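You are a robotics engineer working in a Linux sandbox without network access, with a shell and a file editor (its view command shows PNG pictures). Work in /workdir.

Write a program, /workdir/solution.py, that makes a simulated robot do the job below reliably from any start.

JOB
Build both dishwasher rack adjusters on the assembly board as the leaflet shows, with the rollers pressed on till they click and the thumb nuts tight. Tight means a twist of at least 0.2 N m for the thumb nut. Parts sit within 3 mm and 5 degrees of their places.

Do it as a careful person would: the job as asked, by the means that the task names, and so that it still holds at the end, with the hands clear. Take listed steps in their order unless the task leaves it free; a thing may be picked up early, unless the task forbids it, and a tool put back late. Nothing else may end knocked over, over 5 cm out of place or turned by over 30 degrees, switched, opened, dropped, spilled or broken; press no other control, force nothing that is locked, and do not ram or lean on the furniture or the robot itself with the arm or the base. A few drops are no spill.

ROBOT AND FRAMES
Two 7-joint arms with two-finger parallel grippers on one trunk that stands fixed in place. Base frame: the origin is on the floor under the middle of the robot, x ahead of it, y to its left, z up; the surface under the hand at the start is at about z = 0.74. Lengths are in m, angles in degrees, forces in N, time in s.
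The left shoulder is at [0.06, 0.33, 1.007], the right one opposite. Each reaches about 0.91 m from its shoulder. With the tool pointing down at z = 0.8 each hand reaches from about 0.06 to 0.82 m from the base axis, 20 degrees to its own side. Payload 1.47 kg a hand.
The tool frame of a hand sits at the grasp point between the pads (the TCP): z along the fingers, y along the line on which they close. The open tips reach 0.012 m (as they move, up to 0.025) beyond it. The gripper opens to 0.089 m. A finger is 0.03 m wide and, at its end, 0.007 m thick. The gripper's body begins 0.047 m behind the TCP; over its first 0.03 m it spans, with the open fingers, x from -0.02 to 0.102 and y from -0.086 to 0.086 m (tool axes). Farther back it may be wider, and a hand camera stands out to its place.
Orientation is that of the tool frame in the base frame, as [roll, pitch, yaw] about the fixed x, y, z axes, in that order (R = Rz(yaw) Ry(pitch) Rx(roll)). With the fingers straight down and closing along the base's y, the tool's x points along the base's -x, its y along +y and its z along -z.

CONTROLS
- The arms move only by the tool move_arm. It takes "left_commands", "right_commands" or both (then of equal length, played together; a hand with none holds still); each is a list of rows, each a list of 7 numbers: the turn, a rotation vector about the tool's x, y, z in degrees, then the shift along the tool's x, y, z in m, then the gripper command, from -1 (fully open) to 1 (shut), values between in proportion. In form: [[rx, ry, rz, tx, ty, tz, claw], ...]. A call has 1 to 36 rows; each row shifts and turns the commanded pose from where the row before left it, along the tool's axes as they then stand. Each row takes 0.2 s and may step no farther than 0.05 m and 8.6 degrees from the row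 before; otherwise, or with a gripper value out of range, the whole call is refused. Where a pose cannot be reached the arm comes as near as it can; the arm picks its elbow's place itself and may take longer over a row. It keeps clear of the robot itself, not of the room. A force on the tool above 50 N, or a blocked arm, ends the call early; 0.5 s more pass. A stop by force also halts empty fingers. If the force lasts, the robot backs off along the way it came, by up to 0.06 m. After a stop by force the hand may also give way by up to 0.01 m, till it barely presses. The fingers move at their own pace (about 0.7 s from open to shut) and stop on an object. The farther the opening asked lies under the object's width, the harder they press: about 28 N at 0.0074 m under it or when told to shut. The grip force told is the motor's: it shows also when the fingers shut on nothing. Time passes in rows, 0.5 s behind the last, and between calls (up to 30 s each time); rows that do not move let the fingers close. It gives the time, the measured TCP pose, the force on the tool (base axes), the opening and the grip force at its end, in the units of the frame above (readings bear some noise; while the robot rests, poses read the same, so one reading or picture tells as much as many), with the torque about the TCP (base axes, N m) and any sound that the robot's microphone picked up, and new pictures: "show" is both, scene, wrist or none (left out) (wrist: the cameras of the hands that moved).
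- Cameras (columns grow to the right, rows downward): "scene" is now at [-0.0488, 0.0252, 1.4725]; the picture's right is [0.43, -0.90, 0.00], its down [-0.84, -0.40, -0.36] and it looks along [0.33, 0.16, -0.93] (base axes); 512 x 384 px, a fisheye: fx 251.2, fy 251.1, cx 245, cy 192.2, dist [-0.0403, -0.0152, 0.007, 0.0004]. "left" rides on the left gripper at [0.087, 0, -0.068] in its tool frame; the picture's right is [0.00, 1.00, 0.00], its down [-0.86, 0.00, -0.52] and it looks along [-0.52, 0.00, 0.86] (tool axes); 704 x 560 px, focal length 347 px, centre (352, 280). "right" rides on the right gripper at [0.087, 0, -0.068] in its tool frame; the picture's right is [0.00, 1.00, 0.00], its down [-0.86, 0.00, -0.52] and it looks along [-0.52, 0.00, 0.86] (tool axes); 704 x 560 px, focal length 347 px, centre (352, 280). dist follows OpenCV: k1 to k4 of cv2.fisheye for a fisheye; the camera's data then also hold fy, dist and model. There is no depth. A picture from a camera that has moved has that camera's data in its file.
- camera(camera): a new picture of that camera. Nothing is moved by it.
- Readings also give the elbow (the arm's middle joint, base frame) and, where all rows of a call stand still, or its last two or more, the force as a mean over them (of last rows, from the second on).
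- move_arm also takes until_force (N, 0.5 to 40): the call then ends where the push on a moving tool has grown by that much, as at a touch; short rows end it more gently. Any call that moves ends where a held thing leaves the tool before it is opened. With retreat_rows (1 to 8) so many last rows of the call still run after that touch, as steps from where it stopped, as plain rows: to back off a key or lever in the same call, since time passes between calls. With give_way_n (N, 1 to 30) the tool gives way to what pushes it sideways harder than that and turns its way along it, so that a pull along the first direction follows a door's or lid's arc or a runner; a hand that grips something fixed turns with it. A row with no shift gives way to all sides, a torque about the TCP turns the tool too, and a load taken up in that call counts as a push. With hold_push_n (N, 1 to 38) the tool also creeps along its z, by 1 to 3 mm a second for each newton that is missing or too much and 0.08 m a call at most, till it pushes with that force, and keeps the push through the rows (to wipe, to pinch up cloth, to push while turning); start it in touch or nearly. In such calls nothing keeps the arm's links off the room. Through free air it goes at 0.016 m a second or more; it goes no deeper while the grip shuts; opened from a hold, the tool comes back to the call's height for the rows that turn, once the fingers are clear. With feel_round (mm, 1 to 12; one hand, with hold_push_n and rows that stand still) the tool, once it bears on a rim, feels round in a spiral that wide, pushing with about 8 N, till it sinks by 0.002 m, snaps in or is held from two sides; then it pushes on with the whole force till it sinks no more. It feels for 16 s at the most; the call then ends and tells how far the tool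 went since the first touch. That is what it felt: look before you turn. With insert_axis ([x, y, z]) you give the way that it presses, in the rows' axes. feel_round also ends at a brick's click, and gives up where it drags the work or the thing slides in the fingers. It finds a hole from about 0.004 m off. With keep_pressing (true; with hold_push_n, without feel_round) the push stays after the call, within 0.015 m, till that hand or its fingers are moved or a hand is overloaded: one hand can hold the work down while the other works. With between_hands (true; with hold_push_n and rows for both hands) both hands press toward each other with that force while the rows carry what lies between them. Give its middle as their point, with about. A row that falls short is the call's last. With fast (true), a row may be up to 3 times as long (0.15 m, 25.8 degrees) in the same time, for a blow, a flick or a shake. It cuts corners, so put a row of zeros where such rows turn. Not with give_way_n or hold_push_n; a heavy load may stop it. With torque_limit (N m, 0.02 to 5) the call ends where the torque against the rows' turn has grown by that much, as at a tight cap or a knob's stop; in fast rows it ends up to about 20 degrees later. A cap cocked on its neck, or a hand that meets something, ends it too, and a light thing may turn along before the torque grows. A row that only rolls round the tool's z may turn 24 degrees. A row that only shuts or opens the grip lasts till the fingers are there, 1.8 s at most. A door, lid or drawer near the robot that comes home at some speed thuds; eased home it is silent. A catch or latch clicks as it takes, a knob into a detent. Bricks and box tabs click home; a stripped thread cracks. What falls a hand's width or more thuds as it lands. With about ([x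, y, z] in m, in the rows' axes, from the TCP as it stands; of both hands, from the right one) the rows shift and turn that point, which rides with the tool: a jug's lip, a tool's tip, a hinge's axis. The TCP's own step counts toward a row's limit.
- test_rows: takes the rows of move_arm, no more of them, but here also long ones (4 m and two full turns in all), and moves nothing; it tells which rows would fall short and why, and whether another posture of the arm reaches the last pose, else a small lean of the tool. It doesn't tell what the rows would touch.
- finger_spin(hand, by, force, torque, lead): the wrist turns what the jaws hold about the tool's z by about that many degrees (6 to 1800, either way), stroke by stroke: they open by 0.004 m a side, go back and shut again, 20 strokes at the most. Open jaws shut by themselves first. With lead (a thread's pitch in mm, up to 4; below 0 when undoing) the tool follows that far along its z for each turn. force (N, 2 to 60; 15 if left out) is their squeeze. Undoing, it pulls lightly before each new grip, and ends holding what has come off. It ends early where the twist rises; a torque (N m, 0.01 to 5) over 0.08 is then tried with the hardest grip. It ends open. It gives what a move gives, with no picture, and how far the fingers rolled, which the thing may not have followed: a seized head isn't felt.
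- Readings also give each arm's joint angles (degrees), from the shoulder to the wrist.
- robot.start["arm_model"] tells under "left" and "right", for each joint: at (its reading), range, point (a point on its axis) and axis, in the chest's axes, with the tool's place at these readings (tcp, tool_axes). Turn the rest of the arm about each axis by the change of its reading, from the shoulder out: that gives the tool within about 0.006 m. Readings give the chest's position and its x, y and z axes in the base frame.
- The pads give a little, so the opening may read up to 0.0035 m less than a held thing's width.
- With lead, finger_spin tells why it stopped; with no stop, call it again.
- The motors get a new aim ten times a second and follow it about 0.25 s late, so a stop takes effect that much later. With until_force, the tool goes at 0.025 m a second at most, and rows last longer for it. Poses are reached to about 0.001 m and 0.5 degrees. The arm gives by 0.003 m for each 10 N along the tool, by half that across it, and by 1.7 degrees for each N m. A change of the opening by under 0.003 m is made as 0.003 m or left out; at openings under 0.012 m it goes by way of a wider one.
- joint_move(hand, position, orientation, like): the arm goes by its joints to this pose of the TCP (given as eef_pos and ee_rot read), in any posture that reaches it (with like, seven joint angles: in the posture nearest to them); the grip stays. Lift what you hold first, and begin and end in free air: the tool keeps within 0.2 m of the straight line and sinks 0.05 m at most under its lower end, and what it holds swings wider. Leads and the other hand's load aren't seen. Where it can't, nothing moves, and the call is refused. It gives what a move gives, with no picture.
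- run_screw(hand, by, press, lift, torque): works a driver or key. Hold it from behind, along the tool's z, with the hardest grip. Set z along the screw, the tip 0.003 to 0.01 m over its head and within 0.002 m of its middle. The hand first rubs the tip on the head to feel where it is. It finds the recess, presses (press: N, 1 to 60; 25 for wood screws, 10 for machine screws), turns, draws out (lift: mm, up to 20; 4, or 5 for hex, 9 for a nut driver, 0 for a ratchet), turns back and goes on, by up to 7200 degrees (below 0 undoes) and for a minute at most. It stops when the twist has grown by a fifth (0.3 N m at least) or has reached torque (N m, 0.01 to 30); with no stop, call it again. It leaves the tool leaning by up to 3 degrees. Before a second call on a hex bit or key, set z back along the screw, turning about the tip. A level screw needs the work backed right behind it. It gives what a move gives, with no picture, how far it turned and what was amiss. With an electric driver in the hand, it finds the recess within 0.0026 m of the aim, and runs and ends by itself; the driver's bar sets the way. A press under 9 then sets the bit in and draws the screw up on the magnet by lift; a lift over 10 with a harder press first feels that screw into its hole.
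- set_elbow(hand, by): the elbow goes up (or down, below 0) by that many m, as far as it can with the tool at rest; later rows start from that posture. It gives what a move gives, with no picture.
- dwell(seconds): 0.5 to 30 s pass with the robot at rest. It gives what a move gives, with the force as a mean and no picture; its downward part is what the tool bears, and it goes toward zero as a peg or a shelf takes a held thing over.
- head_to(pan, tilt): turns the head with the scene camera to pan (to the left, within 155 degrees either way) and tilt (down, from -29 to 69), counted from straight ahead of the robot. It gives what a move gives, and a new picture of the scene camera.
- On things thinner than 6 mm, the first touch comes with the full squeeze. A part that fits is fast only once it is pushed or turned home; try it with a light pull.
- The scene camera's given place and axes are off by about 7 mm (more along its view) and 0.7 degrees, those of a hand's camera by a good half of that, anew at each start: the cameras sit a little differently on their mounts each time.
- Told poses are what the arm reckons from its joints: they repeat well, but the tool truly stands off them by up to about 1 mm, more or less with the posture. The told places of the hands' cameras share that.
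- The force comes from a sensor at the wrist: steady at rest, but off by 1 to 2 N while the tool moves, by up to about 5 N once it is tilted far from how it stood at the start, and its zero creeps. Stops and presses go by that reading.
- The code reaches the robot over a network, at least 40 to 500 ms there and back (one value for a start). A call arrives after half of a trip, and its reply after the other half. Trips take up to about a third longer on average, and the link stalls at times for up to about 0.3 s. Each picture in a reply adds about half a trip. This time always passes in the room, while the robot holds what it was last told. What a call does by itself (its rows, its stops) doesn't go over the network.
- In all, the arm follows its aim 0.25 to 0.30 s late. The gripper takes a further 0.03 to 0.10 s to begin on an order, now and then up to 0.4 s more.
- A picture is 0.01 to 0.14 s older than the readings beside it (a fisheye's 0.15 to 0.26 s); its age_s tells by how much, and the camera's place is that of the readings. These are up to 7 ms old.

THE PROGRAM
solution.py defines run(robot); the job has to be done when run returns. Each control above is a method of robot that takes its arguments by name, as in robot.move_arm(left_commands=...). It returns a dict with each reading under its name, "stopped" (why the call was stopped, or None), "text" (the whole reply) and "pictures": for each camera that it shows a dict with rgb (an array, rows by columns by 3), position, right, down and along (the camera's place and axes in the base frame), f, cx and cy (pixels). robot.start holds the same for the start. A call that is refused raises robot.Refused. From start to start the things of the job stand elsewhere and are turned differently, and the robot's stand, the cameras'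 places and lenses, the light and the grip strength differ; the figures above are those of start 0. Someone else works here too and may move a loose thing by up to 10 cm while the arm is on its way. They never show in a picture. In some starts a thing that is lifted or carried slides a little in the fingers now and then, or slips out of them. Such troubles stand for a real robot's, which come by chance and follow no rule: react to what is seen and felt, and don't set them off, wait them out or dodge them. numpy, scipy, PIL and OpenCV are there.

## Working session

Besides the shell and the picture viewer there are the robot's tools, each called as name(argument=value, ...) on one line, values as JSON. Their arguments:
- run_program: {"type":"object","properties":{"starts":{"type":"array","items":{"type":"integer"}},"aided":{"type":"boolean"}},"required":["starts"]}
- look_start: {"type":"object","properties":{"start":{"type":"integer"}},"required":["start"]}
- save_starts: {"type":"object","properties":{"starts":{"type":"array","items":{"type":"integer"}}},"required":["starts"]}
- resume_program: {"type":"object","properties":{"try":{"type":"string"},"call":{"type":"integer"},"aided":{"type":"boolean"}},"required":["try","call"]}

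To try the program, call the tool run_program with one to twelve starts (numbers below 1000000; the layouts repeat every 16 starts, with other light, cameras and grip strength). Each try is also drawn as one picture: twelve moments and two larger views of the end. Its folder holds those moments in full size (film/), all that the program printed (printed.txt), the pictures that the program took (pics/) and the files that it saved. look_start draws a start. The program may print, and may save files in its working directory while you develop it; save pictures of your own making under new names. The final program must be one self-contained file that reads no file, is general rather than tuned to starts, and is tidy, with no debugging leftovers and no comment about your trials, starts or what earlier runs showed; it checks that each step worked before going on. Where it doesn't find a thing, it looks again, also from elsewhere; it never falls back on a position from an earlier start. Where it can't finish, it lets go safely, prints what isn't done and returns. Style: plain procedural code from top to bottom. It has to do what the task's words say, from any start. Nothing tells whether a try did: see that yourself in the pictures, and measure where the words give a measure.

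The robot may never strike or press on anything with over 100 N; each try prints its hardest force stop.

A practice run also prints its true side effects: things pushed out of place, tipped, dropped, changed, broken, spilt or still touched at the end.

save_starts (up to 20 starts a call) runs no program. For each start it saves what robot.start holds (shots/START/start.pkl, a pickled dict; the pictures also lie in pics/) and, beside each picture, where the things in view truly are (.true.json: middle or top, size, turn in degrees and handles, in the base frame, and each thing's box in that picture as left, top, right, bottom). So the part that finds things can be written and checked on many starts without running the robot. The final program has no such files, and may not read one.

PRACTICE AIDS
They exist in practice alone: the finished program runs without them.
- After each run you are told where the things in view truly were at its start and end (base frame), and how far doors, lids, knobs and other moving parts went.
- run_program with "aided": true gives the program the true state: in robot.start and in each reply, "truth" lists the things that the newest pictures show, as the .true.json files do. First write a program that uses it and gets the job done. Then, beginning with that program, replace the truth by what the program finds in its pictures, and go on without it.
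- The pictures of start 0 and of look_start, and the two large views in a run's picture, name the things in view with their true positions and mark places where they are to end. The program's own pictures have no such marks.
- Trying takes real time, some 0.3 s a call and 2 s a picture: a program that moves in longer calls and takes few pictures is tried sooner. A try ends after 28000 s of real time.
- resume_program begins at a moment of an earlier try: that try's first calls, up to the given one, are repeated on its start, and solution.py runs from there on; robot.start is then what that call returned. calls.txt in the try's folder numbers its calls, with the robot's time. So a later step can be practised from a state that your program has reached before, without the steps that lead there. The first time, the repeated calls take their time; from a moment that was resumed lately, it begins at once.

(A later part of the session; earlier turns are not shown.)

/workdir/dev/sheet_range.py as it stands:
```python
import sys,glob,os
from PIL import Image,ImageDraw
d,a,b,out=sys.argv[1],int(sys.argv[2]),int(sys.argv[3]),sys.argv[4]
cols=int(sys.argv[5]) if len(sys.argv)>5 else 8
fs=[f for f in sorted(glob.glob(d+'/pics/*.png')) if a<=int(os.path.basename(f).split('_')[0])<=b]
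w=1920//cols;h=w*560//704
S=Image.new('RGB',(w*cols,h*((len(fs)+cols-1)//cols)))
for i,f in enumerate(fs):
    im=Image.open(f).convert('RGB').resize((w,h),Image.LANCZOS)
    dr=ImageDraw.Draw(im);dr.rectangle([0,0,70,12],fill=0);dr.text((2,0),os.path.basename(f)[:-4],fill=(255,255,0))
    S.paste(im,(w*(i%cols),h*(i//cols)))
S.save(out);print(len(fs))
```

View /workdir/dev/rest_sheet.png

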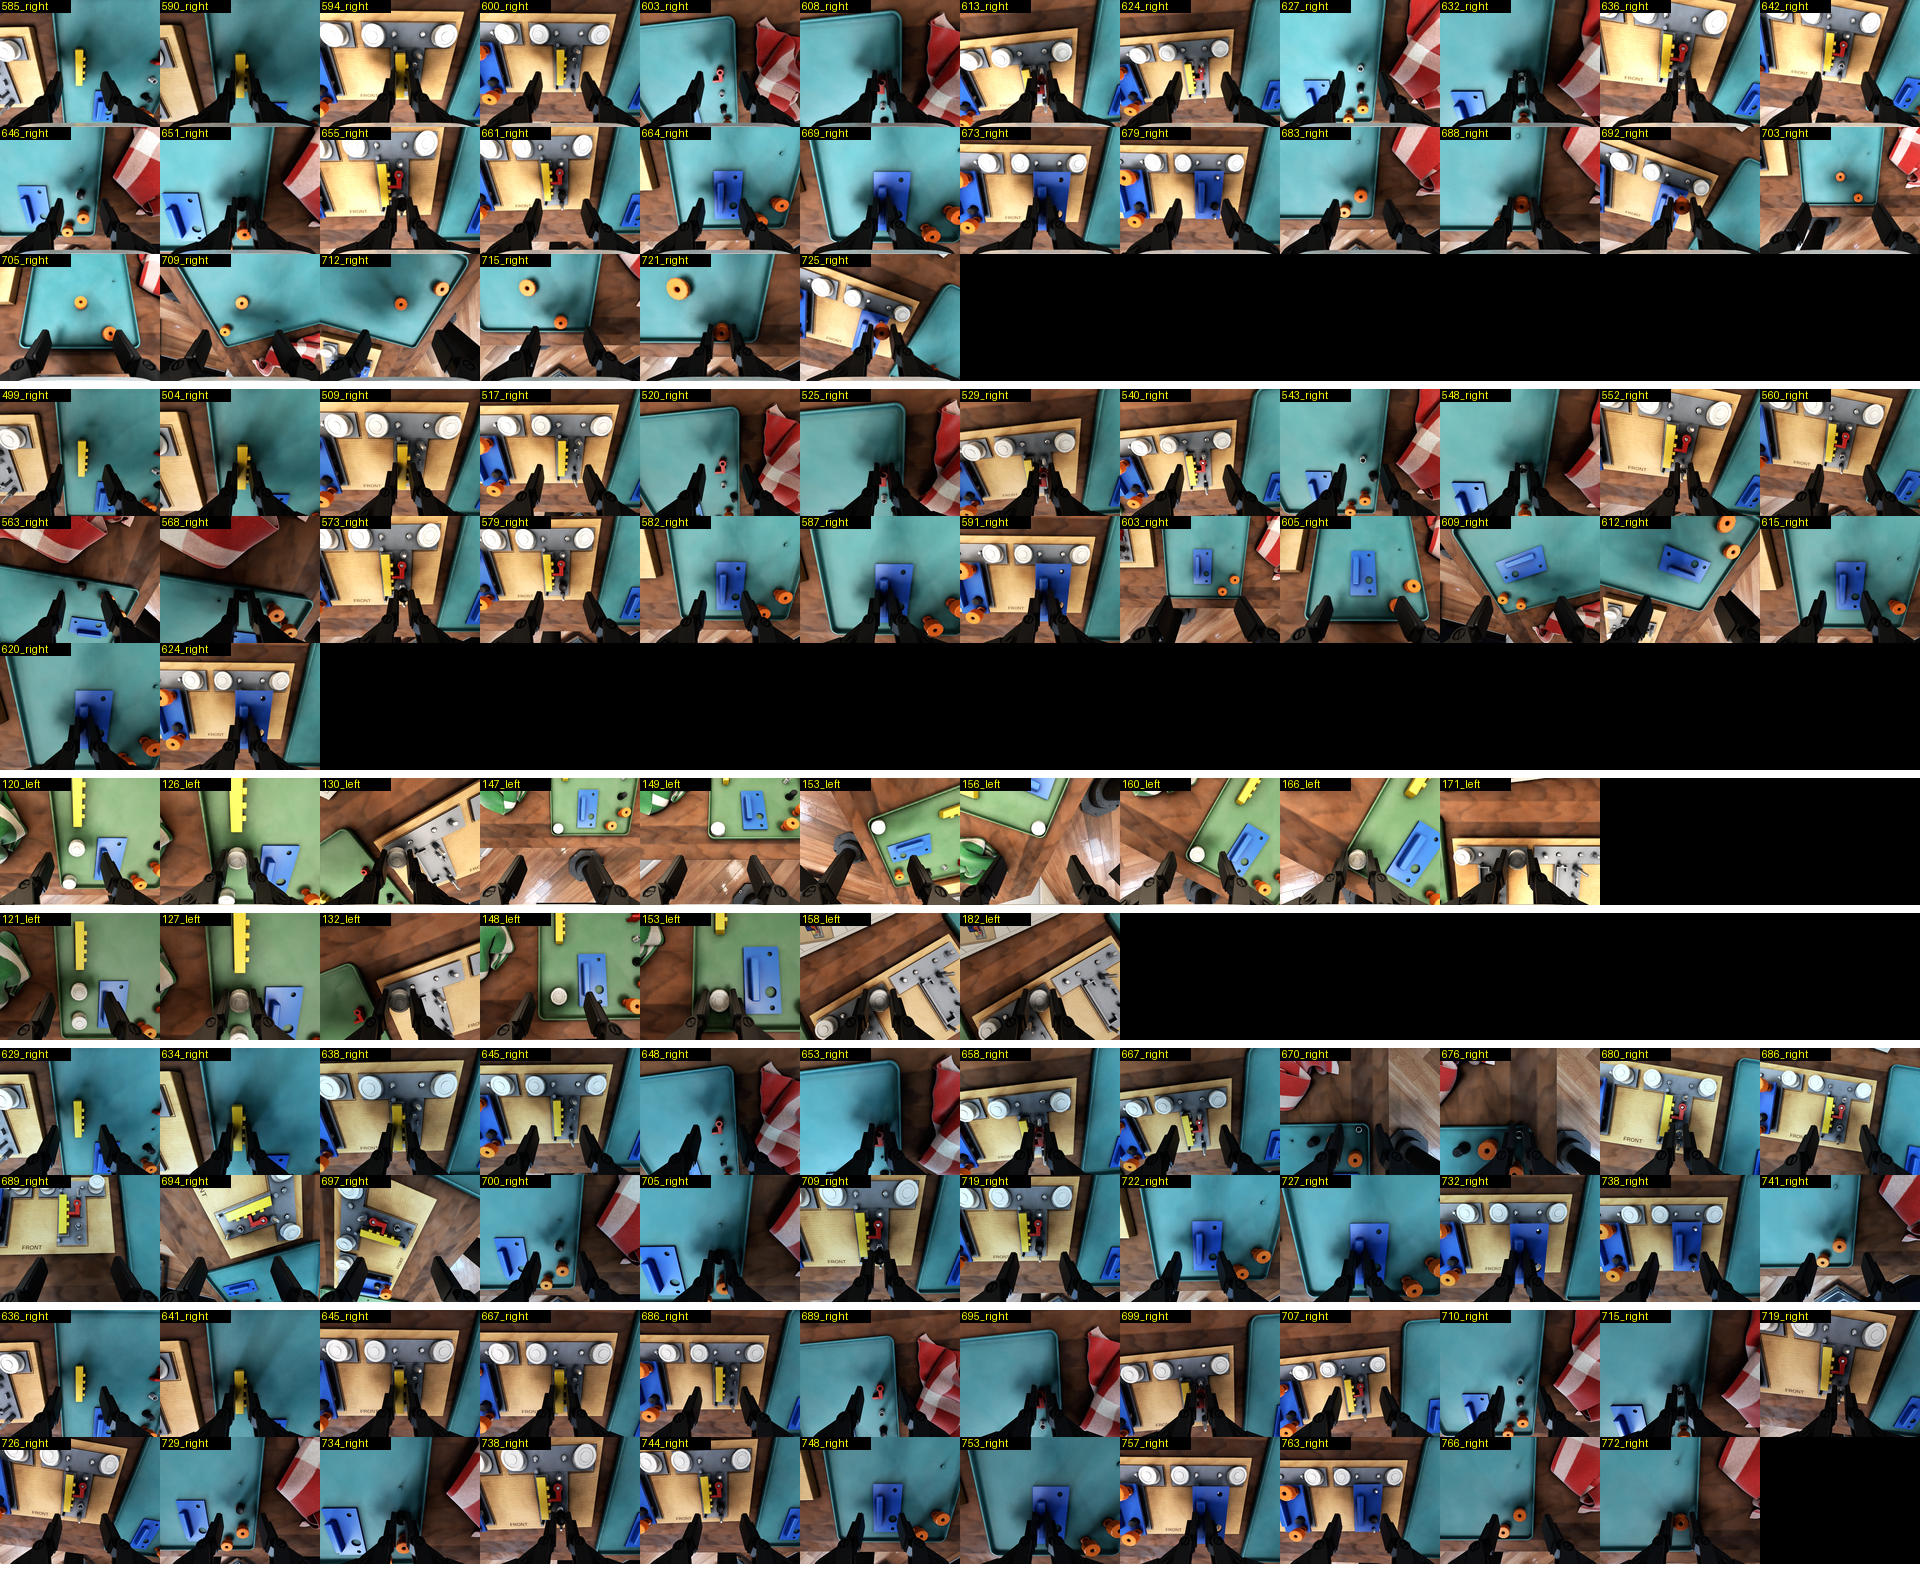

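```bash
cd /workdir; python dev/sheet_range.py runs/033_start1008 268 305 dev/a.png 10; python dev/sheet_range.py runs/033_start1010 207 250 dev/b.png 10; python dev/sheet_range.py runs/033_start1011 198 240 dev/c.png 10; python dev/sheet_range.py runs/033_start1014 385 425 dev/d.png 10;  python dev/sheet_range.py runs/034_start1017 204 250 dev/e.png 10; python dev/sheet_range.py runs/034_start1019 196 241 dev/f.png 10
python - <<'E'
from PIL import Image
ims=[Image.open('/workdir/dev/%s.png'%k) for k in 'abcdef']
S=Image.new('RGB',(1920,sum(i.height+8 for i in ims)),(255,255,255));y=0
for i in ims: S.paste(i,(0,y));y+=i.height+8
S.save('/workdir/dev/rest_sheet2.png');print(S.size)
E
cmp solution.py runs/034_start1019/solution.py && cmp solution.py runs/033_start1004/solution.py && echo unchanged; grep -nE "open\(|np\.load|pickle|imwrite|truth" solution.py
```

```text
9
9
9
8
9
9
(1920, 960)
unchanged
```

View /workdir/dev/rest_sheet2.png

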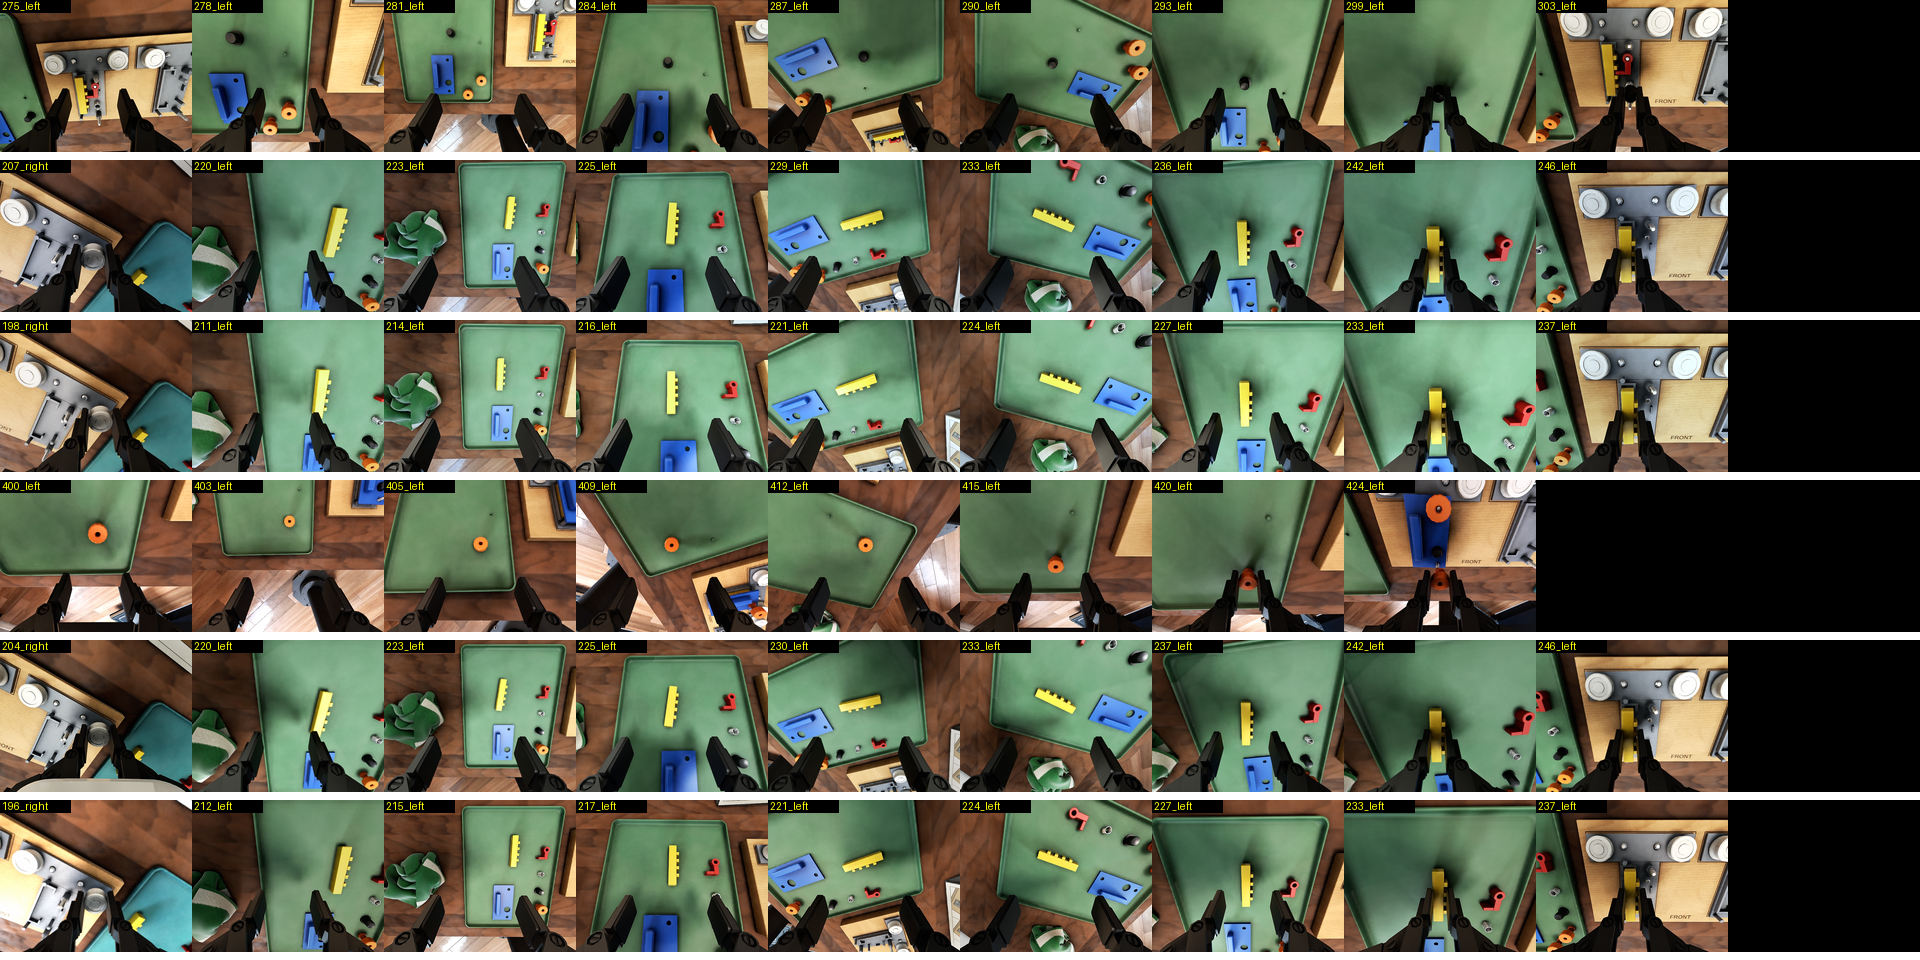

